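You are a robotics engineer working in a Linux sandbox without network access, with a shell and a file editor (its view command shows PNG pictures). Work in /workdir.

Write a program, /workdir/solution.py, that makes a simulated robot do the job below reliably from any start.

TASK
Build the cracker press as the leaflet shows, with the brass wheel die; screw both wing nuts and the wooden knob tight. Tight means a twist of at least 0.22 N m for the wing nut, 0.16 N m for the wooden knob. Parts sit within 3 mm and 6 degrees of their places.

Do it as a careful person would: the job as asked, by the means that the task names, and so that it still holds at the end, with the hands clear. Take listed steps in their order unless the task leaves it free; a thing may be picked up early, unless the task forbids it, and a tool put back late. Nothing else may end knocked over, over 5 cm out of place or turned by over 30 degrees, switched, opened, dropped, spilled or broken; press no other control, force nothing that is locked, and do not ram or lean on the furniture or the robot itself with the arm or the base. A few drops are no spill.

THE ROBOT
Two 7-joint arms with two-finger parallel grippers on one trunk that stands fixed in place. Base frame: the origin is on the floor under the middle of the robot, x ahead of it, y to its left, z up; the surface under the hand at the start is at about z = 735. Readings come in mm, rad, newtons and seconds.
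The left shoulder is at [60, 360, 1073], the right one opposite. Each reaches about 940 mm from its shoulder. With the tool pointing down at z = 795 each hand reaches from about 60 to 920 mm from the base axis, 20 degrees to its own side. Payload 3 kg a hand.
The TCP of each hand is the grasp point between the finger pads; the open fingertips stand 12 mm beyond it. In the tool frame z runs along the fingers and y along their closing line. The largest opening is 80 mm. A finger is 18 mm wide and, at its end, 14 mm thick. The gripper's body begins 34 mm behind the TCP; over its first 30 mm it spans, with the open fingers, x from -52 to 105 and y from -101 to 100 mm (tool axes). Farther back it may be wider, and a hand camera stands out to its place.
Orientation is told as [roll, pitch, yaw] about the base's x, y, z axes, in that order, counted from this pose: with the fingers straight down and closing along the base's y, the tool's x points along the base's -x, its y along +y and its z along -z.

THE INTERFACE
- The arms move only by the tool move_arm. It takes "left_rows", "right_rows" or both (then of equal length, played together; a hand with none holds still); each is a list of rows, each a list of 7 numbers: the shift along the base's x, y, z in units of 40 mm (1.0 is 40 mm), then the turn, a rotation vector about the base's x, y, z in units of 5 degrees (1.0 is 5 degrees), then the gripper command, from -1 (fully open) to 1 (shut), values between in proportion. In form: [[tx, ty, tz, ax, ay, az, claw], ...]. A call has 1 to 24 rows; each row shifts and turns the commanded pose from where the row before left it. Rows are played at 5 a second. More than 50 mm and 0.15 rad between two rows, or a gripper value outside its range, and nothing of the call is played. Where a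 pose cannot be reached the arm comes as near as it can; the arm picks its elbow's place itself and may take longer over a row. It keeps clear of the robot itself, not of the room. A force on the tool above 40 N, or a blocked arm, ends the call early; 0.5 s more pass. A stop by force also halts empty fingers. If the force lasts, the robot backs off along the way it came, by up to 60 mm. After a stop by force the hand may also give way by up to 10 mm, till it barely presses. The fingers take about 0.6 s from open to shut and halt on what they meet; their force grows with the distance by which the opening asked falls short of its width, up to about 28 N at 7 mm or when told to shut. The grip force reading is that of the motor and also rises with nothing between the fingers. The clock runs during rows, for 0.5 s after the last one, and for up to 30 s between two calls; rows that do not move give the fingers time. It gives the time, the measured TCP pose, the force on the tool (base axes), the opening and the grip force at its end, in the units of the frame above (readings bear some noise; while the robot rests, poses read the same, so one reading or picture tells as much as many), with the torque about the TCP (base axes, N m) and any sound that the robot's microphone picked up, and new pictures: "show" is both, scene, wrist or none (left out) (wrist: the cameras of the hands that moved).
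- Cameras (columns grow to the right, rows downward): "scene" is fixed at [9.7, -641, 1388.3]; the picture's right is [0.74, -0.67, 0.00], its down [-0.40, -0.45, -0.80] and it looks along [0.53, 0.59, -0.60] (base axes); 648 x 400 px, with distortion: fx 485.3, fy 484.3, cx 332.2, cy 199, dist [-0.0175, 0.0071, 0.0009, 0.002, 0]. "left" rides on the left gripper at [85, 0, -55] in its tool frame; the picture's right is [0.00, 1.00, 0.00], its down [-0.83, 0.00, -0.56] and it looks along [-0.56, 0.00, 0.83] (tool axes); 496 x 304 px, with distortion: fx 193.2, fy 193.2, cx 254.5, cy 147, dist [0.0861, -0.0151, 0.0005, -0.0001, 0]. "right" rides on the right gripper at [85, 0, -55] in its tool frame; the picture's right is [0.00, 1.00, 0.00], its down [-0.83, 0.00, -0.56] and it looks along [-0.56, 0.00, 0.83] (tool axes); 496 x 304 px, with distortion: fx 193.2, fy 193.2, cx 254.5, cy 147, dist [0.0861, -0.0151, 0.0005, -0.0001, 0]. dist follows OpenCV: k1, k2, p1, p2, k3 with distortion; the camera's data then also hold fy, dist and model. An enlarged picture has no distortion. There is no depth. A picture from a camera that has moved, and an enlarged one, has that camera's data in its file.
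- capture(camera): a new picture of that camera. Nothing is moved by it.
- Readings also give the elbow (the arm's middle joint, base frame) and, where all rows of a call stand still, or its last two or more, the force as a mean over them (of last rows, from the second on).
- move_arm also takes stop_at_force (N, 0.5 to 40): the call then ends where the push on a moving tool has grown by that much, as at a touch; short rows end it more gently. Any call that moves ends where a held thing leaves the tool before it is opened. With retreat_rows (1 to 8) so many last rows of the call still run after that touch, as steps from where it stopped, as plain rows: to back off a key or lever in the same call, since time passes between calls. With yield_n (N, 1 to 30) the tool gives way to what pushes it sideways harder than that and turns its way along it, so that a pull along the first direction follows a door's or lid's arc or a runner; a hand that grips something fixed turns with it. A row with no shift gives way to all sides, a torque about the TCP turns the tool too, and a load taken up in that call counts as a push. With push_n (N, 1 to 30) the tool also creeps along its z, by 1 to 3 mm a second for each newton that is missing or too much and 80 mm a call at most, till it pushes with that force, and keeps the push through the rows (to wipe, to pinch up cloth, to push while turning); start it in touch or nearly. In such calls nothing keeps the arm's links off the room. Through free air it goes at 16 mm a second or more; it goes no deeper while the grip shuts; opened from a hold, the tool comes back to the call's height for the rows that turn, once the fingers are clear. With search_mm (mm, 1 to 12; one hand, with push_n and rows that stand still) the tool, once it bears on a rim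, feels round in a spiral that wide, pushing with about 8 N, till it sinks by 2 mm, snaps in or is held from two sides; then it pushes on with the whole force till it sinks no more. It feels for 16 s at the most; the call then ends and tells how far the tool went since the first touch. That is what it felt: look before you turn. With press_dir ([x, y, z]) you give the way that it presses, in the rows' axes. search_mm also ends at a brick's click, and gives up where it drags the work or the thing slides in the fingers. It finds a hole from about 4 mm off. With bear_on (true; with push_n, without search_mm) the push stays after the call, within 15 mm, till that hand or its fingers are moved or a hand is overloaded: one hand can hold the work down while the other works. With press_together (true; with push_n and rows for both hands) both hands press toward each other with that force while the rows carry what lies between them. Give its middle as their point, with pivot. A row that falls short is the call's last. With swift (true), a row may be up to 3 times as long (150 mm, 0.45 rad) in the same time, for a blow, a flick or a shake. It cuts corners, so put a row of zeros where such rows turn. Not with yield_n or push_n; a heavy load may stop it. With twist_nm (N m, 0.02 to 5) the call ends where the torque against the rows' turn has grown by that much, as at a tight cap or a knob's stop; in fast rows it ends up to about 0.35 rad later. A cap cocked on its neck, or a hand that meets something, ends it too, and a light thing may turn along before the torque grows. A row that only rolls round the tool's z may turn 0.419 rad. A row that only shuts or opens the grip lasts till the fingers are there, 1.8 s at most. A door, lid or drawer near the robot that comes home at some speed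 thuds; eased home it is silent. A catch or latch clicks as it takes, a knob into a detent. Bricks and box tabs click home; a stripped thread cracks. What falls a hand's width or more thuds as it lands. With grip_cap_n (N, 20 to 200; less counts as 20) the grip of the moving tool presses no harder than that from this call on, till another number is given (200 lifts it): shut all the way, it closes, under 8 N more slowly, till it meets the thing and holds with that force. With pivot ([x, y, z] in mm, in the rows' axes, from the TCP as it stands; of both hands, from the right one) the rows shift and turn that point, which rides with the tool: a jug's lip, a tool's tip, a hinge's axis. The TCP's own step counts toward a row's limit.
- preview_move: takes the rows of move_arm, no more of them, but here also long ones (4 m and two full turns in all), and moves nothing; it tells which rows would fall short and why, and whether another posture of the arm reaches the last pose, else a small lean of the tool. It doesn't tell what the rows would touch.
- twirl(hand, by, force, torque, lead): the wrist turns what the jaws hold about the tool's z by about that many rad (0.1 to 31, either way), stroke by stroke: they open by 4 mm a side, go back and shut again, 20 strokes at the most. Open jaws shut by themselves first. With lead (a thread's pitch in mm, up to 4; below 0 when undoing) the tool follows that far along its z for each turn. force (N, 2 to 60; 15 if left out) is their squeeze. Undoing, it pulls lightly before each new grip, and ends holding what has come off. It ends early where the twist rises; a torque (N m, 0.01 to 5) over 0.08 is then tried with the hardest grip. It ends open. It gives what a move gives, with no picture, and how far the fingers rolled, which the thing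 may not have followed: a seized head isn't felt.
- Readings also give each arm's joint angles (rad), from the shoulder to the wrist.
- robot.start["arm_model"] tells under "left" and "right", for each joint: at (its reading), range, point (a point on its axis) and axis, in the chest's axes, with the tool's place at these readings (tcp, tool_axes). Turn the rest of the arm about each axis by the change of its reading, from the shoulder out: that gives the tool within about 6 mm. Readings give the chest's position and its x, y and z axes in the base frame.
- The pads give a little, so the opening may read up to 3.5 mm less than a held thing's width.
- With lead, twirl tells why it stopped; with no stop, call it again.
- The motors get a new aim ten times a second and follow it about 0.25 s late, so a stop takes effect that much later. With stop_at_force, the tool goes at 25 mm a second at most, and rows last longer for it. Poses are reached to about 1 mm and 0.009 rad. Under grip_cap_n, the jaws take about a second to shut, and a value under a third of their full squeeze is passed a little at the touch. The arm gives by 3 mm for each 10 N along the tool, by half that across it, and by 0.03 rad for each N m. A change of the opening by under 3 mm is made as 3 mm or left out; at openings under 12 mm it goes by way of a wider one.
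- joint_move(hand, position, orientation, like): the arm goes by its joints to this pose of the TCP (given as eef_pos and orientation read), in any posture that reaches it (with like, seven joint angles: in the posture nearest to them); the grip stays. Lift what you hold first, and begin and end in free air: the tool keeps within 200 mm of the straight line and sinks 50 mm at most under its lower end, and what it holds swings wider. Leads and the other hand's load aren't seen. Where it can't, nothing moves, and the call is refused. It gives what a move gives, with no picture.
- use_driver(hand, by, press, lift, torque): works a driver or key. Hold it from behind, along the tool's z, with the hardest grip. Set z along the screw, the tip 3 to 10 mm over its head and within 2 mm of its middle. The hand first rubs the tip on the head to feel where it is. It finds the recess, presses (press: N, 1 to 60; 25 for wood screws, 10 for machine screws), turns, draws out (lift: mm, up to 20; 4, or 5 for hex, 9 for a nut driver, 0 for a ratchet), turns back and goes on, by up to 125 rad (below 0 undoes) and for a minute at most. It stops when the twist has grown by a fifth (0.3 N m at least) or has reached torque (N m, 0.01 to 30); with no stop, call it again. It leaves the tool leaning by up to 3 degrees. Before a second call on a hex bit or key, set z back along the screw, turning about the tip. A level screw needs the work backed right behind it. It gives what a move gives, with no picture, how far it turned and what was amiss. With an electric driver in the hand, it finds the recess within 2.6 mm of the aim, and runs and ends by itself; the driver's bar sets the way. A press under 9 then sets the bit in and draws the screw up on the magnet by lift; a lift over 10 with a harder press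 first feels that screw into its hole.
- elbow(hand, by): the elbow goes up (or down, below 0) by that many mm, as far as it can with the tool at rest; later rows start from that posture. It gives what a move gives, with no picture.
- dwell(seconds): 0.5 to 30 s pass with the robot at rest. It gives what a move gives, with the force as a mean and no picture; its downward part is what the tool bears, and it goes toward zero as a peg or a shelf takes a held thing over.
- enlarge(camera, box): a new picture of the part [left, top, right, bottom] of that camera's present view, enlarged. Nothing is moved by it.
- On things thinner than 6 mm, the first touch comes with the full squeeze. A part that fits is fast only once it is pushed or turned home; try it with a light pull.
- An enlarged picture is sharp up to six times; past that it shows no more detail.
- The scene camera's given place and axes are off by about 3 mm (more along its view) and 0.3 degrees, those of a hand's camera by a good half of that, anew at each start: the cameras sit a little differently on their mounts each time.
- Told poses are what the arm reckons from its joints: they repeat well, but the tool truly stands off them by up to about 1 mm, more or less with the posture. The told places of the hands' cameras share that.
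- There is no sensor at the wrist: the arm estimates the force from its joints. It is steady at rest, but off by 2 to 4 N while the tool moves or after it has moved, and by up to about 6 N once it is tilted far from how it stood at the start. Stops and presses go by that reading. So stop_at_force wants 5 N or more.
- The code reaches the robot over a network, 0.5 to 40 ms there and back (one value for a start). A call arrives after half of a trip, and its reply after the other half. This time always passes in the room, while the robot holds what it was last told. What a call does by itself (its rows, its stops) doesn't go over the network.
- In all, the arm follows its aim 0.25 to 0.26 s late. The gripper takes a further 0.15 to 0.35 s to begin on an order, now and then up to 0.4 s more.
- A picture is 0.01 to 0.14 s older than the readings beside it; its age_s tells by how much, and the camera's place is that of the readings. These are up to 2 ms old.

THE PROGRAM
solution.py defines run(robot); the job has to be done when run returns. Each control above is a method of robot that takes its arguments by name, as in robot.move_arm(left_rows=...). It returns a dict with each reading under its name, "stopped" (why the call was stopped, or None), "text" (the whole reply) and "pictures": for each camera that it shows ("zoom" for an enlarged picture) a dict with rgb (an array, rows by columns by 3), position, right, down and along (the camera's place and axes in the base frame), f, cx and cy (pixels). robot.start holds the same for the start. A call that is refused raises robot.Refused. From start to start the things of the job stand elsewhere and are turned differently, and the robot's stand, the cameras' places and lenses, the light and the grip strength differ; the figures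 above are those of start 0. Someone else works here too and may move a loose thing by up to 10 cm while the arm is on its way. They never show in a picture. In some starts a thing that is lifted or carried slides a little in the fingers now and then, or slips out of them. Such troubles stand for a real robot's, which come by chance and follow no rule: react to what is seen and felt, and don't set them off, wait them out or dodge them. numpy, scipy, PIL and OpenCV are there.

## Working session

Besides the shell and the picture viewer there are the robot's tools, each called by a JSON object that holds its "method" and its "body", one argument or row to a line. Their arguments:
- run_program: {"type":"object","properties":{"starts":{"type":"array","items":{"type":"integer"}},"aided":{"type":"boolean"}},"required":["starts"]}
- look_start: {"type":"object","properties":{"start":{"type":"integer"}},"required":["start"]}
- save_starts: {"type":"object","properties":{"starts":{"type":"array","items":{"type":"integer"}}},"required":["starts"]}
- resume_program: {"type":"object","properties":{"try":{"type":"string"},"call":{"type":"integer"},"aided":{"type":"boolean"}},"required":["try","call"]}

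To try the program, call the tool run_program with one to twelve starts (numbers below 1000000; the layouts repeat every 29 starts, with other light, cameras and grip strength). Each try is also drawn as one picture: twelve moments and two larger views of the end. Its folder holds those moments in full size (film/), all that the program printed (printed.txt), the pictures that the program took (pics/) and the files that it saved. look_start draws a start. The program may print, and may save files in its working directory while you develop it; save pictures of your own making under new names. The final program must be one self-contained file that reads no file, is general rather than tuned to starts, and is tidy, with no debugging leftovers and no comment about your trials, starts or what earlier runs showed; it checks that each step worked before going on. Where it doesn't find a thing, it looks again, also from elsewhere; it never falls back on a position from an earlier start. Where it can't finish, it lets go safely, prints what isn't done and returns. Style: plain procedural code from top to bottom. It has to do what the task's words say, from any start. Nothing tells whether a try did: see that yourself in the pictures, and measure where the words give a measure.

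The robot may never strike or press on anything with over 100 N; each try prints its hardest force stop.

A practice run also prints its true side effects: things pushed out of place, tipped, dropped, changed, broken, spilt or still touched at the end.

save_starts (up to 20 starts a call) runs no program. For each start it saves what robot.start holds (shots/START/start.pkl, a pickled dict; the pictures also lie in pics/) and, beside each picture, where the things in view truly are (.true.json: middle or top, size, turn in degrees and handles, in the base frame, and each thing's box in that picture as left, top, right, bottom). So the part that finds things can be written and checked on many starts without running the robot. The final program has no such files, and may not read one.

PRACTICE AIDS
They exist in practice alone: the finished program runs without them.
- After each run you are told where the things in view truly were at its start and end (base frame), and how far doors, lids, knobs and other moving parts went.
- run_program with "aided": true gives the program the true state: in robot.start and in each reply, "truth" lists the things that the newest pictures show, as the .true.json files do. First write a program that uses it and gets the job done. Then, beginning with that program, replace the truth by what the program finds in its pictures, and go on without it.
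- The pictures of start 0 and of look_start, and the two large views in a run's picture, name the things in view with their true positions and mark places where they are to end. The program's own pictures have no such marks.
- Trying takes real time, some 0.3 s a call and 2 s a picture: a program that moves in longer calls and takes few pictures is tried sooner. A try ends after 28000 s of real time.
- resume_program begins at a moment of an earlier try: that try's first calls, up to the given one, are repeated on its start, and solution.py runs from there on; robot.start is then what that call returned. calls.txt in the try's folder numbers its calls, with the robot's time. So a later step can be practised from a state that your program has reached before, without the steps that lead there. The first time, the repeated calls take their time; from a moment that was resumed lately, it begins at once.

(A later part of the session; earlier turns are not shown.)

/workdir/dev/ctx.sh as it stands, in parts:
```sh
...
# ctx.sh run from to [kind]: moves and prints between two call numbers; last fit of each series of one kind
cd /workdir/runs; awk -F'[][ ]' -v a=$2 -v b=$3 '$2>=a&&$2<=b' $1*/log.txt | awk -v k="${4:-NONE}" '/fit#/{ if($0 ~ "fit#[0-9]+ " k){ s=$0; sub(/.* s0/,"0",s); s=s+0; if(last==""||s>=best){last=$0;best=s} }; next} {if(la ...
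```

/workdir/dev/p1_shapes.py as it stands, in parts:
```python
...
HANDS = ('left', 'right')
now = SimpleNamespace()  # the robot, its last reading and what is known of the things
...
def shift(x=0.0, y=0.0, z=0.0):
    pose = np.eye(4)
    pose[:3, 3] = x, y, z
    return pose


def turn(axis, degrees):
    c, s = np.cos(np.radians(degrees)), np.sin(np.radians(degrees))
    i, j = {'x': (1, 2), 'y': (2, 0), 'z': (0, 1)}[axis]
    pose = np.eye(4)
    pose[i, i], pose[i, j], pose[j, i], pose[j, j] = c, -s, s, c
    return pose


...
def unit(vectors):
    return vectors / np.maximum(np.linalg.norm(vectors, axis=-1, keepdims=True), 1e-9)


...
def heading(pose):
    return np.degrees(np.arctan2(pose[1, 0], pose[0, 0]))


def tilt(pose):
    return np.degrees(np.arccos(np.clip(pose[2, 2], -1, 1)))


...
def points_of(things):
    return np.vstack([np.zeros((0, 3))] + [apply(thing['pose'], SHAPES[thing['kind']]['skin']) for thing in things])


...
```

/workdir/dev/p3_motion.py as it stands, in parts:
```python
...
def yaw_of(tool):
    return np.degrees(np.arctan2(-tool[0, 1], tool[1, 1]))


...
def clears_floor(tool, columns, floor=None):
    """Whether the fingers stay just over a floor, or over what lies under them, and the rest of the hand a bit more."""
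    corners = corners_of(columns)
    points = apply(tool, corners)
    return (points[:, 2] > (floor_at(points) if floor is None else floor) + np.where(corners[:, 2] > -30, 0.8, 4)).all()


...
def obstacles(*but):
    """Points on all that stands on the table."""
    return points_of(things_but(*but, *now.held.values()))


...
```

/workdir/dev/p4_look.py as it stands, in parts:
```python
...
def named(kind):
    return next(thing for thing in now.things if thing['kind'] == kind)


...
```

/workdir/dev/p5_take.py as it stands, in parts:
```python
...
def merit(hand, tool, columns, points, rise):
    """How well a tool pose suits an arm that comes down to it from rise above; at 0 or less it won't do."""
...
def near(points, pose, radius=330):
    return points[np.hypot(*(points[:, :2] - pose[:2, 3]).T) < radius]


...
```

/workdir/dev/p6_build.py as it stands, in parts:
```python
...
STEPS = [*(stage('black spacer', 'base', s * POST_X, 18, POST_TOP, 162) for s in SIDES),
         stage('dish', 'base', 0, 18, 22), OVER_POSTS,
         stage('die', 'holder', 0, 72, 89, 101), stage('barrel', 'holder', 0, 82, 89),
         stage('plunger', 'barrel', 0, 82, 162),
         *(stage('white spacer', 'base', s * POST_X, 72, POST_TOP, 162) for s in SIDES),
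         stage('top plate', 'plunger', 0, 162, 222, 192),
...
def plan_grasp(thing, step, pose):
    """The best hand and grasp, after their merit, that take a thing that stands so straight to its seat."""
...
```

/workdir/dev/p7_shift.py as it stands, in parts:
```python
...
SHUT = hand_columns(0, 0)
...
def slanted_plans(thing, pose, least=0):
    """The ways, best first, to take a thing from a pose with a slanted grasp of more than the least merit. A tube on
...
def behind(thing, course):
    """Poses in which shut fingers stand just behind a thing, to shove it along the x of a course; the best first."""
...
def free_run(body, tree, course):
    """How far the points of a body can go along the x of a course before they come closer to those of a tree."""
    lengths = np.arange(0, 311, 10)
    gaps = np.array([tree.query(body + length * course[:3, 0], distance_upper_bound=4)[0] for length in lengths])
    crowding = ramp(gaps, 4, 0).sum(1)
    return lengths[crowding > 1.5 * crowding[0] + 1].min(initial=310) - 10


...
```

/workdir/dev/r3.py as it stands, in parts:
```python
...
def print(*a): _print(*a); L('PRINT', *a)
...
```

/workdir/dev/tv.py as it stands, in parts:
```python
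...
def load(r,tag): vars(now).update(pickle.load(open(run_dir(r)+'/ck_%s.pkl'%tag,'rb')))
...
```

```bash
cd /workdir/runs; awk -F'[][ ]' '$2>=106&&$2<=121' 034_start33/log.txt | cut -c1-260; echo; awk 'NR>=100 && NR<=175' 035_start40/calls.txt | cut -c1-200 | tr '\n' ';'; ls 035_start40/pics | head -100 | tr '\n' ' '
```

```text
[106 188s]    mv l 4 (700.6 368.1 802.7 y-119.7 t0.4) w57.2 F [ 1.8  0.3 -0.5] Mz-0.07 q7 -95 {'stop_at_force': 25}  
[107 192s]    mv l 16 (625.7 37.4 970.3 y-115.4 t0.4) w57.2 F [ 2.   1.9 -1.2] Mz0.05 q7 -67   
[108 192s] fit#255 base [44] (640.1 69.7 735.7 h169.8 t0.0) moved [ 0.1 -0.4  0.5] s0.74 err [-0.9 -0.3  1.2] yaw -10 tilt 0
[108 192s] fit#256 base [44] (640.3 69.6 735.1 h169.7 t0.0) moved [-0.2  0.1  0.1] s0.73 err [-0.7 -0.4  0.6] yaw -10 tilt 0
[108 192s] fit#257 base [44] (630.3 71.4 735.8 h169.7 t0.0) moved [ 2.1 -0.3  0.6] s0.35 err [-10.7   1.4   1.3] yaw -10 tilt 0
[108 192s] fit#258 base [44] (630.4 71.3 735.0 h169.6 t0.0) moved [-0.2  0.1  0. ] s0.36 err [-10.6   1.3   0.5] yaw -10 tilt 0
[108 192s] fit#259 base [44] (648.1 68.2 735.1 h169.8 t0.0) moved [-0.1 -0.4 -0.1] s0.31 err [ 7.1 -1.8  0.6] yaw -10 tilt 0
[108 192s] fit#260 base [44] (648.2 68.2 735.0 h169.8 t0.0) moved [-0.  0.  0.] s0.31 err [ 7.2 -1.8  0.5] yaw -10 tilt 0
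[108 192s] fit#261 base [44] (637.2 62.0 736.6 h167.5 t0.0) moved [ 1.6 -0.3  1.4] s0.29 err [-3.8 -8.   2.1] yaw -10 tilt 0
[108 192s] fit#262 base [44] (637.3 61.9 735.0 h167.5 t0.0) moved [-0.2  0.1  0. ] s0.28 err [-3.7 -8.1  0.5] yaw -10 tilt 0
[108 192s] fit#263 base [44] (641.1 76.9 732.9 h171.4 t0.0) moved [ 0.4  0.3 -2.2] s0.19 err [ 0.1  6.9 -1.6] yaw -10 tilt 0
[108 192s] fit#264 nut [44] (688.1 -97.4 744.8 h106.7 t90.1) moved [ 0.1 -0.   1.5] s0.54 err [-1.9  0.7  1.7] yaw 113 tilt 90
[108 192s] fit#265 nut [44] (688.2 -98.1 743.3 h105.3 t90.1) moved [-0.8  0.1  0. ] s0.53 err [-1.7 -0.4  0.3] yaw 113 tilt 90
[108 192s] fit#266 nut [44] (687.8 -95.5 745.0 h107.4 t90.1) moved [ 1.9 -0.5  1.7] s0.45 err [-2.1  2.6  2. ] yaw 113 tilt 90
[108 192s] fit#267 nut [44] (688.0 -96.7 743.2 h106.6 t90.1) moved [-1.2  0.2  0. ] s0.45 err [-2.   1.3  0.2] yaw 113 tilt 90
[108 192s] fit#268 nut [44] (688.6 -97.8 743.5 h116.8 t90.0) moved [-0.5 -0.3  0.2] s0.49 err [-2.   2.   0.5] yaw 113 tilt 90
[108 192s] fit#269 nut [44] (688.6 -97.8 743.4 h116.7 t90.0) moved [-0. -0.  0.] s0.49 err [-2.   1.9  0.4] yaw 113 tilt 90
[108 192s] fit#270 nut [44] (687.7 -96.0 744.2 h109.2 t90.2) moved [ 1.5 -0.2  0.9] s0.41 err [-2.4  2.4  1.1] yaw 113 tilt 90
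[108 192s] fit#271 nut [44] (686.9 -93.6 746.2 h107.7 t90.2) moved [ 2.5 -0.1 -0. ] s0.43 err [-3.1  4.6  3.2] yaw 113 tilt 90
[108 192s] fit#272 nut [44] (688.4 -97.2 744.0 h116.0 t90.4) moved [ 0.1 -0.3  0.7] s0.50 err [-2.2  2.4  0.9] yaw 113 tilt 90
[108 192s] fit#273 nut [44] (688.5 -97.6 743.8 h116.7 t90.4) moved [-0.4  0.   0. ] s0.49 err [-2.1  2.2  0.7] yaw 113 tilt 90
[108 192s] fit#274 nut [44] (687.3 -89.3 743.1 h112.5 t90.1) moved [ 3.8 -2.5 -0.2] s0.35 err [-3.   9.7  0.1] yaw 113 tilt 90
[108 192s] fit#275 nut [44] (687.4 -89.0 743.3 h112.2 t90.0) moved [ 0.2 -0.2  0. ] s0.34 err [-2.9  9.9  0.3] yaw 113 tilt 90
[108 192s] fit#276 nut [44] (688.3 -98.8 742.9 h106.8 t90.1) moved [ 2.7  0.3 -0.3] s0.53 err [-1.6 -0.7 -0.1] yaw 113 tilt 90
[108 192s] fit#277 nut [44] (688.3 -98.2 743.3 h105.6 t90.1) moved [ 0.6 -0.1 -0. ] s0.53 err [-1.6 -0.4  0.3] yaw 113 tilt 90
[108 192s] fit#278 nut [44] (687.7 -95.5 747.1 h106.4 t90.2) moved [ 1.9 -0.4 -0.1] s0.53 err [-2.2  2.5  4.1] yaw 113 tilt 90
[108 192s] fit#279 nut [44] (688.2 -98.2 743.3 h105.9 t90.2) moved [-2.8  0.3  0. ] s0.53 err [-1.7 -0.4  0.3] yaw 113 tilt 90
[108 192s] fit#280 nut [44] (687.9 -92.5 738.9 h112.7 t90.1) moved [ 4.6 -1.8 -0.4] s0.34 err [-2.4  6.5 -4.1] yaw 113 tilt 90
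[108 192s] fit#281 nut [44] (687.4 -89.1 743.3 h112.3 t90.1) moved [ 3.4 -0.8 -0. ] s0.34 err [-2.9  9.8  0.3] yaw 113 tilt 90
[110 196s]    mv l 13 (666.7 46.0 970.6 y-40.5 t0.2) w57.2 F [-0.1 -0.6 -2.1] Mz0.04 q7 0   
[111 196s] fit#282 base [44, 45, 46] (640.4 69.4 735.4 h169.5 t0.0) moved [-0.3 -0.2  0.3] s0.75 err [-0.6 -0.6  0.9] yaw -10 tilt 0
[111 196s] fit#283 base [44, 45, 46] (640.5 69.3 735.1 h169.4 t0.0) moved [-0.1  0.   0.1] s0.75 err [-0.5 -0.7  0.6] yaw -10 tilt 0
[111 196s] fit#284 base [44, 45, 46] (630.5 71.2 735.7 h169.6 t0.0) moved [ 1.8 -0.2  0.6] s0.34 err [-10.5   1.2   1.2] yaw -10 tilt 0
[111 196s] fit#285 base [44, 45, 46] (630.7 71.1 735.0 h169.4 t0.0) moved [-0.2  0.1  0. ] s0.34 err [-10.3   1.1   0.5] yaw -10 tilt 0
[111 196s] fit#286 base [44, 45, 46] (648.6 67.9 736.0 h169.5 t0.0) moved [-0.6 -0.2  0.8] s0.28 err [ 7.6 -2.1  1.5] yaw -10 tilt 0
[111 196s] fit#287 base [44, 45, 46] (648.7 67.8 735.0 h169.4 t0.0) moved [-0.   0.1  0. ] s0.28 err [ 7.7 -2.2  0.5] yaw -10 tilt 0
[111 196s] fit#288 base [44, 45, 46] (637.0 62.3 736.3 h167.4 t0.0) moved [ 1.8 -0.6  1.2] s0.30 err [-4.  -7.7  1.8] yaw -10 tilt 0
[111 196s] fit#289 base [44, 45, 46] (636.9 62.4 735.0 h167.5 t0.0) moved [ 0.1 -0.   0. ] s0.30 err [-4.1 -7.6  0.5] yaw -10 tilt 0
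[111 196s] fit#290 base [44, 45, 46] (641.5 78.7 735.5 h169.3 t0.0) moved [ 0.4 -1.5  0.4] s0.18 err [0.5 8.7 1. ] yaw -10 tilt 0
[111 196s] fit#291 nut [44, 45, 46] (689.0 -99.3 743.8 h108.8 t90.1) moved [-1.3 -0.5  0.5] s0.50 err [-1.1 -0.9  0.8] yaw 113 tilt 90
[111 196s] fit#292 nut [44, 45, 46] (689.1 -99.7 743.3 h108.9 t90.1) moved [-0.4  0.1  0. ] s0.51 err [-1.  -1.3  0.3] yaw 113 tilt 90
[111 196s] fit#293 nut [44, 45, 46] (689.1 -99.6 743.3 h108.9 t89.6) moved [-1.7 -0.5  0. ] s0.50 err [-0.9 -1.3  0.4] yaw 113 tilt 90
[111 196s] fit#294 nut [44, 45, 46] (689.1 -99.7 743.3 h109.0 t89.6) moved [-0.  0. -0.] s0.51 err [-1.  -1.3  0.3] yaw 113 tilt 90
[111 196s] fit#295 nut [44, 45, 46] (689.0 -99.6 743.2 h113.2 t90.3) moved [-1.6 -0.4 -0.1] s0.45 err [-1.3 -0.4  0.2] yaw 113 tilt 90
[111 196s] fit#296 nut [44, 45, 46] (689.0 -99.3 743.4 h113.6 t90.3) moved [ 0.2 -0.1 -0. ] s0.46 err [-1.4 -0.1  0.3] yaw 113 tilt 90
[111 196s] fit#297 nut [44, 45, 46] (688.1 -97.1 743.2 h109.8 t90.1) moved [ 1.1 -0.2 -0.1] s0.38 err [-2.   1.5  0.2] yaw 113 tilt 90
[111 196s] fit#298 nut [44, 45, 46] (688.6 -96.4 746.7 h110.4 t90.1) moved [ 0.5 -0.7 -0. ] s0.43 err [-1.6  2.3  3.7] yaw 113 tilt 90
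[111 196s] fit#299 nut [44, 45, 46] (689.0 -98.8 744.4 h112.0 t90.4) moved [-0.9 -0.6  1.1] s0.41 err [-1.2  0.1  1.3] yaw 113 tilt 90
[111 196s] fit#300 nut [44, 45, 46] (688.8 -97.7 745.8 h112.0 t90.4) moved [ 1.1 -0.2  0. ] s0.42 err [-1.5  1.2  2.7] yaw 113 tilt 90
[111 196s] fit#301 nut [44, 45, 46] (688.2 -98.2 744.2 h106.1 t90.1) moved [-4.1  0.   0.9] s0.50 err [-1.7 -0.3  1.2] yaw 113 tilt 90
[111 196s] fit#302 nut [44, 45, 46] (689.1 -99.7 743.3 h108.9 t90.2) moved [-1.7 -0.4  0. ] s0.50 err [-1.  -1.3  0.3] yaw 113 tilt 90
[111 196s] fit#303 nut [44, 45, 46] (689.2 -100.6 742.2 h108.9 t90.2) moved [ 1.4 -0.3 -1.1] s0.51 err [-0.8 -2.2 -0.8] yaw 113 tilt 90
[111 196s] fit#304 nut [44, 45, 46] (689.1 -99.7 743.3 h108.9 t90.2) moved [ 0.8 -0.1 -0. ] s0.51 err [-1.  -1.3  0.3] yaw 113 tilt 90
[111 196s] fit#305 nut [44, 45, 46] (688.7 -97.7 745.9 h108.8 t90.1) moved [ 0.3 -0.6 -1.4] s0.50 err [-1.4  0.7  2.9] yaw 113 tilt 90
[111 196s] fit#306 nut [44, 45, 46] (689.1 -99.7 743.3 h108.9 t90.1) moved [-2.   0.3  0. ] s0.51 err [-1.  -1.3  0.3] yaw 113 tilt 90
[111 196s] fit#307 nut [44, 45, 46] (688.8 -101.4 740.0 h105.8 t90.1) moved [-3.3  0.3  0.8] s0.50 err [-1.1 -3.5 -3. ] yaw 113 tilt 90
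[111 196s] fit#308 nut [44, 45, 46] (689.1 -99.7 743.3 h108.8 t90.1) moved [ 1.5 -0.8 -0. ] s0.51 err [-1.  -1.3  0.3] yaw 113 tilt 90
[113 196s] fit#309 holder [46, 48] (666.8 46.2 947.5 h169.5 t0.2) moved [ 0.3  0.2 -0.8] s0.78 err [-0.2  0.2  1. ] yaw -10 tilt 0
[113 196s] fit#310 base [44, 45, 46, 47] (640.1 69.4 735.4 h169.5 t0.1) moved [-0.   0.2  0.3] s0.77 err [-0.7 -0.6  0.9] yaw -10 tilt 0
[114 199s]    mv l 5 (639.9 69.5 961.0 y-40.6 t0.2) w56.8 F [ 1.5  1.4 -2.9] Mz0.06 q7 -1   
[115 199s] fit#311 base [44, 45, 46, 47, 49] (640.2 69.5 735.5 h169.5 t0.1) moved [-0.4  0.1  0.3] s0.77 err [-0.7 -0.6  1. ] yaw -10 tilt 0
[116 201s]    mv l 2 (640.2 69.1 954.2 y-40.6 t0.1) w56.8 F [ 2.2  0.4 -1.1] Mz0.12 q7 -0   
[117 202s]    mv l 24 (640.4 69.0 954.0 y-40.6 t0.2) w56.8 F [ 1.1  1.5 -0.6] Mz0.17 q7 -0 {'stop_at_force': 12} STOP the force on the tool changed by as much as was asked; the commanded p 
[118 208s]    mv l 2 (643.4 65.0 945.3 y-40.6 t4.6) w56.8 F [ 2.4 -1.4 -1.5] Mz0.06 q7 -1 {'push_n': 8, 'search_mm': 4} STOP it sank and bears again, or is held from two sides; the commanded pose 
[118 208s] 
[119 209s]    mv l 24 (645.2 63.8 941.5 y-40.8 t4.2) w56.8 F [ 3.  -3.1 -2.8] Mz-0.09 q7 -1 {'stop_at_force': 12} STOP the force on the tool changed by as much as was asked; the commanded p 
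[120 226s]    mv l 2 (650.3 62.2 939.1 y-36.3 t5.4) w56.8 F [ 6.1 -2.5  6.9] Mz-0.22 q7 2 {'push_n': 8, 'search_mm': 4}  
[120 226s] 
[121 228s]    mv l 3 (647.7 63.1 949.6 y-35.8 t5.7) w56.8 F [ -0.3   1.7 -21.4] Mz-0.06 q7 2   
[121 228s] PRINT holder: the holder does not go on

100 173.0 s move_arm;101 173.0 s enlarge;102 174.5 s move_arm;103 176.0 s move_arm;104 177.6 s move_arm;105 179.3 s move_arm;106 183.1 s move_arm;107 183.1 s capture;108 183.4 s enlarge;109 186.6 s move_arm;110 186.6 s capture;111 187.4 s enlarge;112 187.4 s enlarge;113 189.1 s move_arm;114 189.1 s enlarge;115 190.2 s move_arm;116 193.3 s move_arm;117 206.4 s move_arm;118 209.5 s move_arm;119 216.7 s move_arm;120 219.8 s move_arm;121 223.0 s move_arm;122 223.0 s capture;123 223.3 s enlarge;124 226.3 s move_arm;125 226.3 s capture;126 227.1 s enlarge;127 227.2 s enlarge;128 229.2 s move_arm;129 229.2 s enlarge;130 230.2 s move_arm;131 235.6 s move_arm;132 237.5 s move_arm;133 238.4 s move_arm;134 239.9 s move_arm;135 239.9 s enlarge;136 245.3 s move_arm;137 248.0 s move_arm;138 248.0 s capture;139 252.9 s move_arm;140 252.9 s enlarge;141 254.3 s move_arm;142 255.0 s move_arm;143 256.7 s move_arm;144 258.4 s move_arm;145 262.6 s move_arm;146 262.6 s capture;147 262.7 s enlarge;148 265.7 s move_arm;149 265.7 s capture;150 266.4 s enlarge;151 266.4 s enlarge;152 269.9 s move_arm;153 269.9 s enlarge;154 271.0 s move_arm;155 271.9 s move_arm;156 273.6 s move_arm;157 274.7 s move_arm;158 276.2 s move_arm;159 276.2 s enlarge;160 278.9 s move_arm;161 278.9 s capture;162 280.6 s move_arm;163 280.6 s enlarge;164 282.0 s move_arm;165 283.5 s move_arm;166 284.9 s move_arm;167 286.6 s move_arm;168 290.9 s move_arm;169 290.9 s capture;170 291.1 s enlarge;171 294.2 s move_arm;172 294.2 s capture;173 294.8 s enlarge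;174 294.8 s enlarge;175 298.1 s move_arm;000_left.json 000_left.png 000_right.json 000_right.png 000_scene.json 000_scene.png 002_left.json 002_left.png 003_zoom.json 003_zoom.png 004_left.json 004_left.png 006_right.json 006_right.png 007_zoom.json 007_zoom.png 008_right.json 008_right.png 011_left.json 011_left.png 013_right.json 013_right.png 015_left.json 015_left.png 018_right.json 018_right.png 020_left.json 020_left.png 022_right.json 022_right.png 027_left.json 027_left.png 038_left.json 038_left.png 040_left.json 040_left.png 043_zoom.json 043_zoom.png 051_left.json 051_left.png 052_zoom.json 052_zoom.png 054_left.json 054_left.png 055_zoom.json 055_zoom.png 057_zoom.json 057_zoom.png 059_zoom.json 059_zoom.png 065_zoom.json 065_zoom.png 067_left.json 067_left.png 070_zoom.json 070_zoom.png 077_left.json 077_left.png 078_zoom.json 078_zoom.png 080_left.json 080_left.png 081_zoom.json 081_zoom.png 082_zoom.json 082_zoom.png 084_zoom.json 084_zoom.png 091_zoom.json 091_zoom.png 093_left.json 093_left.png 095_zoom.json 095_zoom.png 102_left.json 102_left.png 103_zoom.json 103_zoom.png 106_left.json 106_left.png 107_zoom.json 107_zoom.png 108_zoom.json 108_zoom.png 111_zoom.json 111_zoom.png 116_zoom.json 116_zoom.png 119_left.json 119_left.png 121_zoom.json 121_zoom.png 128_left.json 128_left.png 129_zoom.json 129_zoom.png 131_left.json 131_left.png 132_zoom.json 132_zoom.png 
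```

```bash
cd /workdir/runs; for d in 028_* 029_* 030_* 033_* 034_*; do [ -f $d/log.txt ] || continue; awk -v d=$d '/checkpoint/{ck=$5} /mv /{ if($0 ~ /search_mm/){print d, "after", ck, "|", prev2; print "      ", prev; print "      ", $0}; prev2=prev; prev=$0}' $d/log.txt; done | sed 's/STOP the force.*/STOP/; s/; the commanded.*//; s/Mz[-0-9.]* q7 [-0-9]*//; s/{.stop_at_force.: /{/; s/.push_n.: 8, .search_mm.: 4/search/' | cut -c1-170
```

```text
028_start6 after 2 | [106 159s]    mv l 2 (592.9 -42.6 954.8 y-71.6 t0.3) w56.8 F [-0.7  0.1 -0.8]    
       [107 162s]    mv l 24 (592.7 -41.1 918.9 y-71.9 t0.4) w56.8 F [-0.6  3.3 -3. ]  {12} STOP
       [108 171s]    mv l 2 (591.9 -39.8 846.9 y-71.9 t2.7) w56.8 F [1.  1.3 3.2]  {search}  
029_start9 after 9 | [268 374s]    mv r 2 (498.6 23.1 949.0 y175.7 t0.2) w16.1 F [ 1.  -2.6 -2.4]    
       [269 376s]    mv r 7 (500.1 23.4 940.6 y175.7 t0.4) w16.1 F [ 0.9 -1.6 -1.1]  {12} STOP
       [270 380s]    mv r 2 (496.7 23.2 932.6 y175.8 t1.0) w16.1 F [0.3 0.2 2.2]  {search} STOP it sank and bears again, or is held from two sides
030_start0 after 2 | [107 168s]    mv r 2 (538.7 -71.5 954.2 y56.7 t0.2) w56.9 F [-0.4 -1.1 -3.1]    
       [108 171s]    mv r 24 (538.3 -71.2 921.3 y56.6 t0.2) w56.9 F [ 0.8  0.  -4. ]  {12} STOP
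       [109 184s]    mv r 2 (538.3 -71.5 841.6 y56.6 t0.1) w56.9 F [ 1.3 -1.3 -2.8]  {search}  
030_start0 after 8 | [245 365s]    mv l 2 (548.5 -69.2 978.4 y-157.6 t0.5) w51.8 F [ 0.2  2.  -2.6]    
       [246 367s]    mv l 11 (548.6 -69.6 974.0 y-157.6 t0.4) w51.8 F [-0.3  1.3 -0.9]  {12} STOP
       [247 384s]    mv l 2 (548.7 -70.3 973.7 y-157.9 t0.1) w51.8 F [1.  1.5 4.7]  {search}  
030_start0 after 8 | [247 384s]    mv l 2 (548.7 -70.3 973.7 y-157.9 t0.1) w51.8 F [1.  1.5 4.7]  {search}  
       [248 385s]    mv l 10 (548.9 -70.6 973.7 y-157.8 t0.2) w51.8 F [-0.5  1.  -3.6]  {12} STOP
       [249 402s]    mv l 2 (547.1 -70.5 973.7 y-158.6 t0.3) w51.8 F [2.5 1.1 4.1]  {search}  
030_start0 after 8 | [249 402s]    mv l 2 (547.1 -70.5 973.7 y-158.6 t0.3) w51.8 F [2.5 1.1 4.1]  {search}  
       [250 404s]    mv l 14 (547.2 -70.6 973.8 y-157.8 t0.3) w51.8 F [ 0.8  1.2 -2.3]  {12} STOP
       [251 421s]    mv l 2 (546.5 -70.4 973.6 y-158.8 t0.3) w51.8 F [0.1 0.2 3.7]  {search}  
030_start0 after 8 | [251 421s]    mv l 2 (546.5 -70.4 973.6 y-158.8 t0.3) w51.8 F [0.1 0.2 3.7]  {search}  
       [252 422s]    mv l 14 (546.7 -70.0 973.7 y-157.8 t0.3) w51.8 F [-0.4  0.8 -3.4]  {12} STOP
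       [253 439s]    mv l 2 (545.9 -69.5 973.7 y-157.3 t0.2) w51.8 F [ 1.4 -0.4  6.3]  {search}  
030_start7 after 2 | [145 248s]    mv l 2 (679.3 -111.7 954.3 y-155.9 t0.3) w56.9 F [-0.7 -2.  -0.2]    
       [146 252s]    mv l 24 (679.8 -111.6 921.3 y-155.8 t0.4) w56.9 F [-0.6 -1.  -0.2]  {12} STOP
       [147 262s]    mv l 2 (678.4 -112.1 841.4 y-155.1 t2.2) w56.8 F [ 0.5 -0.6  0.4]  {search}  
030_start7 after 5 | [216 358s]    mv r 2 (679.7 -112.2 1031.5 y60.3 t0.2) w6.5 F [-0.4  1.2 -2.5]    
       [217 363s]    mv r 22 (681.0 -111.9 963.8 y60.3 t0.5) w6.5 F [ 0.9  1.6 -0.3]  {12} STOP
       [218 380s]    mv r 2 (680.5 -111.8 962.7 y60.8 t0.2) w6.6 F [-1.4  0.8  8. ]  {search}  
030_start7 after 5 | [218 380s]    mv r 2 (680.5 -111.8 962.7 y60.8 t0.2) w6.6 F [-1.4  0.8  8. ]  {search}  
       [219 382s]    mv r 8 (680.2 -111.5 962.8 y60.3 t0.7) w6.6 F [0.  0.9 1.9]  {12} STOP
       [220 399s]    mv r 2 (680.5 -112.6 962.5 y59.0 t0.4) w6.7 F [-0.8  1.2  5.8]  {search}  
030_start7 after 5 | [231 412s]    mv r 2 (680.6 -110.1 1032.1 y57.5 t1.9) w6.6 F [ 0.2  0.4 -2.2]    
       [232 417s]    mv r 22 (681.6 -110.2 966.2 y57.6 t2.0) w6.6 F [0.3 1.  0.3]  {12} STOP
       [233 434s]    mv r 2 (680.0 -110.7 965.1 y57.3 t1.9) w6.6 F [0.5 0.3 4.6]  {search}  
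030_start7 after 5 | [233 434s]    mv r 2 (680.0 -110.7 965.1 y57.3 t1.9) w6.6 F [0.5 0.3 4.6]  {search}  
       [234 436s]    mv r 9 (680.1 -111.3 964.9 y57.8 t2.2) w6.6 F [-0.2  0.4  0.7]  {12} STOP
       [235 453s]    mv r 2 (681.3 -111.6 963.6 y58.6 t2.3) w6.6 F [0.4 0.5 6.7]  {search}  
033_start75 after 10 | [442 728s]    mv l 2 (612.7 24.2 945.3 y14.5 t2.4) w16.0 F [-1.2  0.1  2.1]    
       [443 730s]    mv l 7 (613.3 24.4 941.2 y14.5 t2.4) w16.0 F [ 1.1 -0.2  0.7]  {12} STOP
       [444 736s]    mv l 2 (608.9 23.4 933.1 y14.4 t2.7) w16.0 F [ 0.1 -0.1  1.9]  {search} STOP it sank and bears again, or is held from two sides
034_start33 after 2 | [116 201s]    mv l 2 (640.2 69.1 954.2 y-40.6 t0.1) w56.8 F [ 2.2  0.4 -1.1]    
       [117 202s]    mv l 24 (640.4 69.0 954.0 y-40.6 t0.2) w56.8 F [ 1.1  1.5 -0.6]  {12} STOP
       [118 208s]    mv l 2 (643.4 65.0 945.3 y-40.6 t4.6) w56.8 F [ 2.4 -1.4 -1.5]  {search} STOP it sank and bears again, or is held from two sides
034_start33 after 2 | [118 208s]    mv l 2 (643.4 65.0 945.3 y-40.6 t4.6) w56.8 F [ 2.4 -1.4 -1.5]  {search} STOP it sank and bears again, or is held from two sides
       [119 209s]    mv l 24 (645.2 63.8 941.5 y-40.8 t4.2) w56.8 F [ 3.  -3.1 -2.8]  {12} STOP
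       [120 226s]    mv l 2 (650.3 62.2 939.1 y-36.3 t5.4) w56.8 F [ 6.1 -2.5  6.9]  {search}  
```

```bash
cd /workdir/runs; for d in 028_* 029_* 030_* 033_* 034_* 035_*; do echo "$d: $(grep -v '^$' $d/printed.txt | sed 's/.*: the //; s/.*: no /no /' | tr '\n' ';' | cut -c1-400)"; done
```

```text
028_start12: dish slipped out of the fingers;die slipped out of the fingers;
028_start4: 
028_start5: nut slipped out of the fingers;
028_start6: 
029_start10: 
029_start11: pose is out of its reach;nut slipped out of the fingers;no nut is to be found;no nut is to be found;no nut is to be found;no nut is to be found;no nut is to be found;no nut is to be found;no nut is to be found;
029_start13: 
029_start14: barrel is not on its seat;
029_start2: pose is out of its reach;pose is out of its reach;nut is not where it was;
029_start7: pose is out of its reach;pose is out of its reach;nut slipped out of the fingers;knob sits badly in the fingers;knob slipped out of the fingers;knob: there is no way to take the knob;knob: there is no way to take the knob;knob: there is no way to take the knob;knob: there is no way to take the knob;knob: there is no way to take the knob;knob: there is no way to take the knob;knob: there is no way 
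029_start8: nut: there is no way to take the nut;nut: there is no way to take the nut;nut: there is no way to take the nut;nut: there is no way to take the nut;nut: there is no way to take the nut;nut: there is no way to take the nut;nut: there is no way to take the nut;nut: there is no way to take the nut;nut: there is no way to take the nut;NOT DONE 10;
029_start9: plunger is not to be seen;
030_start0: top plate does not go on;
030_start15: black spacer slipped out of the fingers;die slipped out of the fingers;fingers did not close on the die;fingers did not close on the die;fingers did not close on the die;fingers did not close on the die;fingers did not close on the die;fingers did not close on the die;fingers did not close on the die;fingers did not close on the die;NOT DONE 4;
030_start7: black spacer slipped out of the fingers;plunger does not go on;plunger does not go on;knob slipped out of the fingers;
030_start8: 
033_start30: nut slipped out of the fingers;nut is not where it was;
033_start31: 
033_start32: 
033_start38: 
033_start44: Traceback (most recent call last):;  File "solution.py", line 1817, in steps_from;    take_stock(); checkpoint('stock'); bring_base_near(); checkpoint('base');    ~~~~~~~~~~^^;  File "solution.py", line 928, in take_stock;    raise Setback(f'the {kind} is not to be found');right tray is not to be found;
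033_start75: nut is not where it was;pose is out of its reach;pose is out of its reach;nut cannot be taken;no nut is to be found;no nut is to be found;no nut is to be found;no nut is to be found;no nut is to be found;NOT DONE 11;
033_start76: holder slipped out of the fingers;ring slipped out of the fingers;
033_start77: nut is not between the fingers;nut is not between the fingers;
034_start33: holder does not go on;base is not to be seen;holder slipped out of the fingers;holder is not where it was;no holder is to be found;no holder is to be found;no holder is to be found;no holder is to be found;no holder is to be found;NOT DONE 3;
034_start34: die slipped out of the fingers;top plate slipped out of the fingers;top plate cannot be taken;top plate cannot be taken;top plate cannot be taken;top plate cannot be taken;top plate cannot be taken;top plate cannot be taken;top plate cannot be taken;top plate cannot be taken;NOT DONE 9;
034_start35: 
034_start36: dish slipped out of the fingers;holder slipped out of the fingers;
034_start37: nut is not between the fingers;nut is not between the fingers;nut is not between the fingers;nut is not between the fingers;nut is not between the fingers;nut is not between the fingers;nut slipped out of the fingers;ring slipped out of the fingers;
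034_start39: top plate slipped out of the fingers;top plate cannot be taken;top plate cannot be taken;top plate cannot be taken;top plate cannot be taken;top plate cannot be taken;top plate cannot be taken;top plate cannot be taken;top plate cannot be taken;NOT DONE 9;
034_start44: 
034_start75: nut slipped out of the fingers;
035_start40: holder does not go on;plunger slipped out of the fingers;nut slipped out of the fingers;The press is built.;
035_start41: The press is built.;
035_start42: The press is built.;
035_start43: The press is built.;
```

```bash
cd /workdir/dev; cat tv.py | head -60; cat > dbg1.py <<'E'
from tv import *
import sys
for run in ('034_start34','034_start39','032_start48'):
    vars(now).update(pickle.load(open(f'../runs/{run}/ck_fail.pkl','rb')))
    t=named('top plate'); t['lost']=False; step=STEPS[9]
    print(run, P(t['pose']), 'base', P(named('base')['pose']), [(o['kind'],P(o['pose'])) for o in now.things if 'tray' in o['kind'] or o['kind']=='leaflet'])
    pose, points = t['pose'], near(obstacles(t), t['pose'], 600); tree=cKDTree(points)
    axis=turn('z',heading(pose))
    for a in range(0,360,15):
        course=axis@turn('z',a); run_=free_run(points_of([t]),tree,course)
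        if run_<30: continue
        strides=[l*course[:3,0] for l in (35,65,95,135,185,245,300) if l<=run_]
        h=[bool(plan_grasp(t,step,shift(*s-8*unit(s))@pose)[0]>2 or slanted_plans(t,shift(*s-8*unit(s))@pose,2)) for s in strides]
        tools=list(behind(t,course))
        ok={hand:[max([k for k in range(0,31) if all(clears_floor(shift(*j*10*course[:3,0])@tool,SHUT) and merit(hand,shift(*j*10*course[:3,0])@tool,SHUT,points,180)>0 for j in range(0,k+1,2))][-1:]+[-1]) for tool in tools if clears_floor(tool,SHUT) and merit(hand,tool,SHUT,points,180)>0][:12] for hand in HANDS}
        print(' course',a,'run',run_,'handy',h,len(tools),ok,flush=True)
E
timeout 550 python dbg1.py
```

```text
import pickle,glob,json,time,sys
from PIL import Image
for _f in sorted(glob.glob('/workdir/dev/p[1-9]_*.py')): exec(compile(open(_f).read(),_f,'exec'))
def tool(pos,ori):
    T=shift(*pos); T[:3,:3]=Rotation.from_euler('xyz',ori).as_matrix(); return T@DOWN
def campose(p):
    T=shift(*p['position']); T[:3,:3]=Rotation.from_matrix(np.array([p['right'],p['down'],p['along']]).T).as_matrix(); return T
NOM=shift(85,0,-55); NOM[:3,:3]=Rotation.from_matrix(np.array([[0,1,0],[-.8265,0,-.563],[-.563,0,.8265]]).T).as_matrix()
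def draw(view,items,s=2,crop=None):
    im=cv2.resize(np.clip(view['rgb']*130,0,255).astype(np.uint8),None,fx=s,fy=s,interpolation=cv2.INTER_CUBIC)
    for model,pose,*o in items:
        e=seen_outline(model,pose,view,o[0] if o else [])
        for u,v in project(view,apply(pose,e[:,:3]))[0]: cv2.circle(im,(int(round((u+.5)*s-.5)),int(round((v+.5)*s-.5))),1 if s>1 else 0,(0,255,0),-1)
    if crop: im=im[crop[1]*s:crop[3]*s,crop[0]*s:crop[2]*s]
    return im
def grid(ims,cols,out='/workdir/dev/m.png'):
    h=max(i.shape[0] for i in ims); w=max(i.shape[1] for i in ims); rows=(len(ims)+cols-1)//cols
    W=np.zeros((h*rows,w*cols,3),np.uint8)
    for k,i in enumerate(ims): W[(k//cols)*h:(k//cols)*h+i.shape[0],(k%cols)*w:(k%cols)*w+i.shape[1]]=i
    Image.fromarray(W).save(out)
def logs(): 
    for d in sorted(glob.glob('/workdir/runs/010_*')+glob.glob('/workdir/runs/009_*')):
        log,tr=pickle.load(open(d+'/log.pkl','rb')); yield int(d.split('start')[1]),log,tr

NAMES={'press base':'base','steel drip dish':'dish','short black spacer':'black spacer','long white spacer':'white spacer','die holder':'holder','red top plate':'top plate','brass wheel die':'die','steel ribbon die':'spare die','press barrel':'barrel','plunger':'plunger','blue stop ring':'ring','wing nut':'nut','wooden knob':'knob','press parts tray':'left tray','press fittings tray':'right tray'}
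def views_of(log):
    mount={};wood={}
    for h in HANDS:
        e=[e for e in log if e['hand']==h and e['tag']=='wide0'][0]; wood[h]=np.median(e['pic']['rgb'],(0,1))
        e=[e for e in log if e['hand']==h and e['tag']=='fingers'][0]
        P,sc=fit(finger_shape(e['w']),np.eye(4),[make_view(e['pic'],NOM,[],wood[h])],[3,3,3,0,0,0],4); mount[h]=inverse(P)@NOM
    out=[]
    for e in log:
        if e['tag'].startswith('wide'):
            T=tool(e['pos'],e['ori']); out.append(make_view(e['pic'],T@mount[e['hand']],placed(fingers(e['w']),T),wood[e['hand']]))
    return out
def true_pose(t):
    return shift(t['centre'][0],t['centre'][1],t['centre'][2]-t['size'][2]/2)@turn('z',t['yaw'])
np.set_printoptions(precision=2,suppress=True,linewidth=200)
def run_dir(r): return glob.glob('/workdir/runs/%s*'%r)[0]
def V(r,i): return make_view(*pickle.load(open(run_dir(r)+'/v/%03d.pkl'%i,'rb')))
def F(r): return pickle.load(open(run_dir(r)+'/fits.pkl','rb'))
def show(r,specs,cols=2,s=2,out='/workdir/dev/m.png'):
    """specs: list of (view id, [fit numbers])"""
    f=F(r); grid([draw(V(r,i),[(SHAPES[f[k]['kind']],f[k]['out'],f[k]['others']) for k in ks],s) for i,ks in specs],cols,out)
def load(r,tag): vars(now).update(pickle.load(open(run_dir(r)+'/ck_%s.pkl'%tag,'rb')))
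def crop(view,items,point,half=40,s=5):
    u,v=project(view,np.array([point],float))[0][0].round().astype(int); H,W=view['clear'].shape
    u=int(np.clip(u,half,W-half)); v=int(np.clip(v,half,H-half))
    return draw(view,items,s,(u-half,v-half,u+half,v+half))Traceback (most recent call last):
  File "/workdir/dev/dbg1.py", line 6, in <module>
    print(run, P(t['pose']), 'base', P(named('base')['pose']), [(o['kind'],P(o['pose'])) for o in now.things if 'tray' in o['kind'] or o['kind']=='leaflet'])
               ^
NameError: name 'P' is not defined
```

```bash
cd /workdir/dev; cat >> tv.py <<'E'

def P(p): return '(%.1f %.1f %.1f h%.1f t%.1f)' % (*p[:3, 3], heading(p), tilt(p))
def T(p): return '(%.1f %.1f %.1f y%.1f t%.1f)' % (*p[:3, 3], yaw_of(p), 180 - tilt(p))
E
timeout 550 python dbg1.py
```

```text
034_start34 (535.2 173.9 739.6 h31.0 t5.7) base (587.7 100.4 735.1 h31.8 t0.0) [('leaflet', '(807.0 9.3 735.7 h-10.6 t0.0)'), ('left tray', '(602.8 339.2 734.9 h-90.0 t0.0)'), ('right tray', '(564.7 -238.5 734.8 h-110.7 t0.0)')]
 course 120 run 30 handy [] 220 {'left': [], 'right': []}
 course 135 run 60 handy [False] 219 {'left': [], 'right': []}
 course 150 run 300 handy [False, True, True, True, True, True, True] 230 {'left': [], 'right': []}
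 course 165 run 300 handy [False, True, True, True, True, True, True] 225 {'left': [], 'right': []}
 course 180 run 300 handy [False, True, True, True, True, True, True] 197 {'left': [], 'right': []}
034_start39 (558.8 56.0 738.6 h42.1 t3.8) base (622.7 -6.2 735.2 h42.3 t0.0) [('leaflet', '(796.8 -80.4 735.6 h3.3 t0.0)'), ('left tray', '(603.4 239.5 734.9 h-90.2 t0.0)'), ('right tray', '(571.8 -283.6 734.9 h-73.0 t0.0)')]
 course 120 run 30 handy [] 212 {'left': [], 'right': []}
 course 135 run 300 handy [False, True, True, True, True, True, True] 219 {'left': [], 'right': []}
 course 150 run 300 handy [False, True, True, True, True, True, True] 227 {'left': [], 'right': []}
 course 165 run 300 handy [False, True, True, True, True, True, True] 223 {'left': [], 'right': []}
 course 180 run 300 handy [False, True, True, True, True, True, True] 201 {'left': [], 'right': []}
032_start48 (723.9 101.0 733.4 h124.9 t1.2) base (623.6 57.8 735.1 h112.6 t0.0) [('leaflet', '(847.3 -57.2 740.7 h3.2 t0.0)'), ('left tray', '(652.6 338.9 734.9 h-90.5 t0.0)'), ('right tray', '(648.1 -232.3 734.9 h-84.3 t0.0)')]
 course 0 run 40 handy [False] 237 {'left': [], 'right': []}
 course 150 run 30 handy [] 236 {'left': [3, 5, 1, 5, 7, 3, 1, 5, 1, 7, 7, 3], 'right': []}
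 course 165 run 160 handy [False, False, False, False] 236 {'left': [1, 1, 5, 1, 7, 3, 1, 1, 5, 1, 7, 3], 'right': []}
 course 180 run 100 handy [False, False, False] 237 {'left': [5, 1, 7, 3, 3, 3, 3, 5, 1, 7, 3, 1], 'right': []}
 course 195 run 130 handy [False, False, False] 237 {'left': [1, 1, 1, 5, 1, 5, 3, 3, 1, 1, 1, 7], 'right': []}
 course 210 run 60 handy [False] 236 {'left': [], 'right': []}
 course 225 run 60 handy [False] 227 {'left': [], 'right': []}
 course 240 run 50 handy [False] 226 {'left': [], 'right': []}
 course 255 run 70 handy [False, False] 221 {'left': [], 'right': []}
 course 270 run 60 handy [False] 219 {'left': [], 'right': []}
 course 285 run 40 handy [False] 220 {'left': [], 'right': []}
 course 300 run 40 handy [False] 226 {'left': [1], 'right': []}
 course 315 run 30 handy [] 228 {'left': [17], 'right': []}
 course 330 run 30 handy [] 235 {'left': [], 'right': []}
 course 345 run 40 handy [False] 236 {'left': [], 'right': []}
```

```bash
cd /workdir/dev; grep -n "PRINT\|checkpoint" ../runs/034_start37/log.txt | cut -c1-110 | tail -22; a=$(grep "checkpoint 9 " ../runs/034_start37/log.txt | awk -F'[][ ]' '{print $2}'); echo $a
```

```text
88:[44 82s] ==== checkpoint 0 real 257
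146:[66 112s] ==== checkpoint 1 real 329
184:[88 141s] ==== checkpoint 2 real 402
232:[111 175s] ==== checkpoint 3 real 489
323:[150 249s] ==== checkpoint 4 real 655
365:[173 282s] ==== checkpoint 5 real 729
433:[195 312s] ==== checkpoint 6 real 798
483:[219 349s] ==== checkpoint 7 real 867
527:[242 383s] ==== checkpoint 8 real 934
571:[266 414s] ==== checkpoint 9 real 1004
910:[384 640s] ==== checkpoint 10 real 1464
975:[392 657s] PRINT nut: the nut is not between the fingers
1118:[415 729s] PRINT nut: the nut is not between the fingers
1541:[505 998s] PRINT nut: the nut is not between the fingers
1636:[520 1031s] PRINT nut: the nut is not between the fingers
1782:[543 1082s] PRINT nut: the nut is not between the fingers
1875:[558 1118s] PRINT nut: the nut is not between the fingers
2170:[612 1340s] PRINT nut: the nut slipped out of the fingers
2400:[713 1529s] ==== checkpoint 11 real 2884
2442:[738 1576s] PRINT ring: the ring slipped out of the fingers
2524:[768 1620s] ==== checkpoint 12 real 2990
2618:[855 1783s] ==== checkpoint 13 real 3292
266
```

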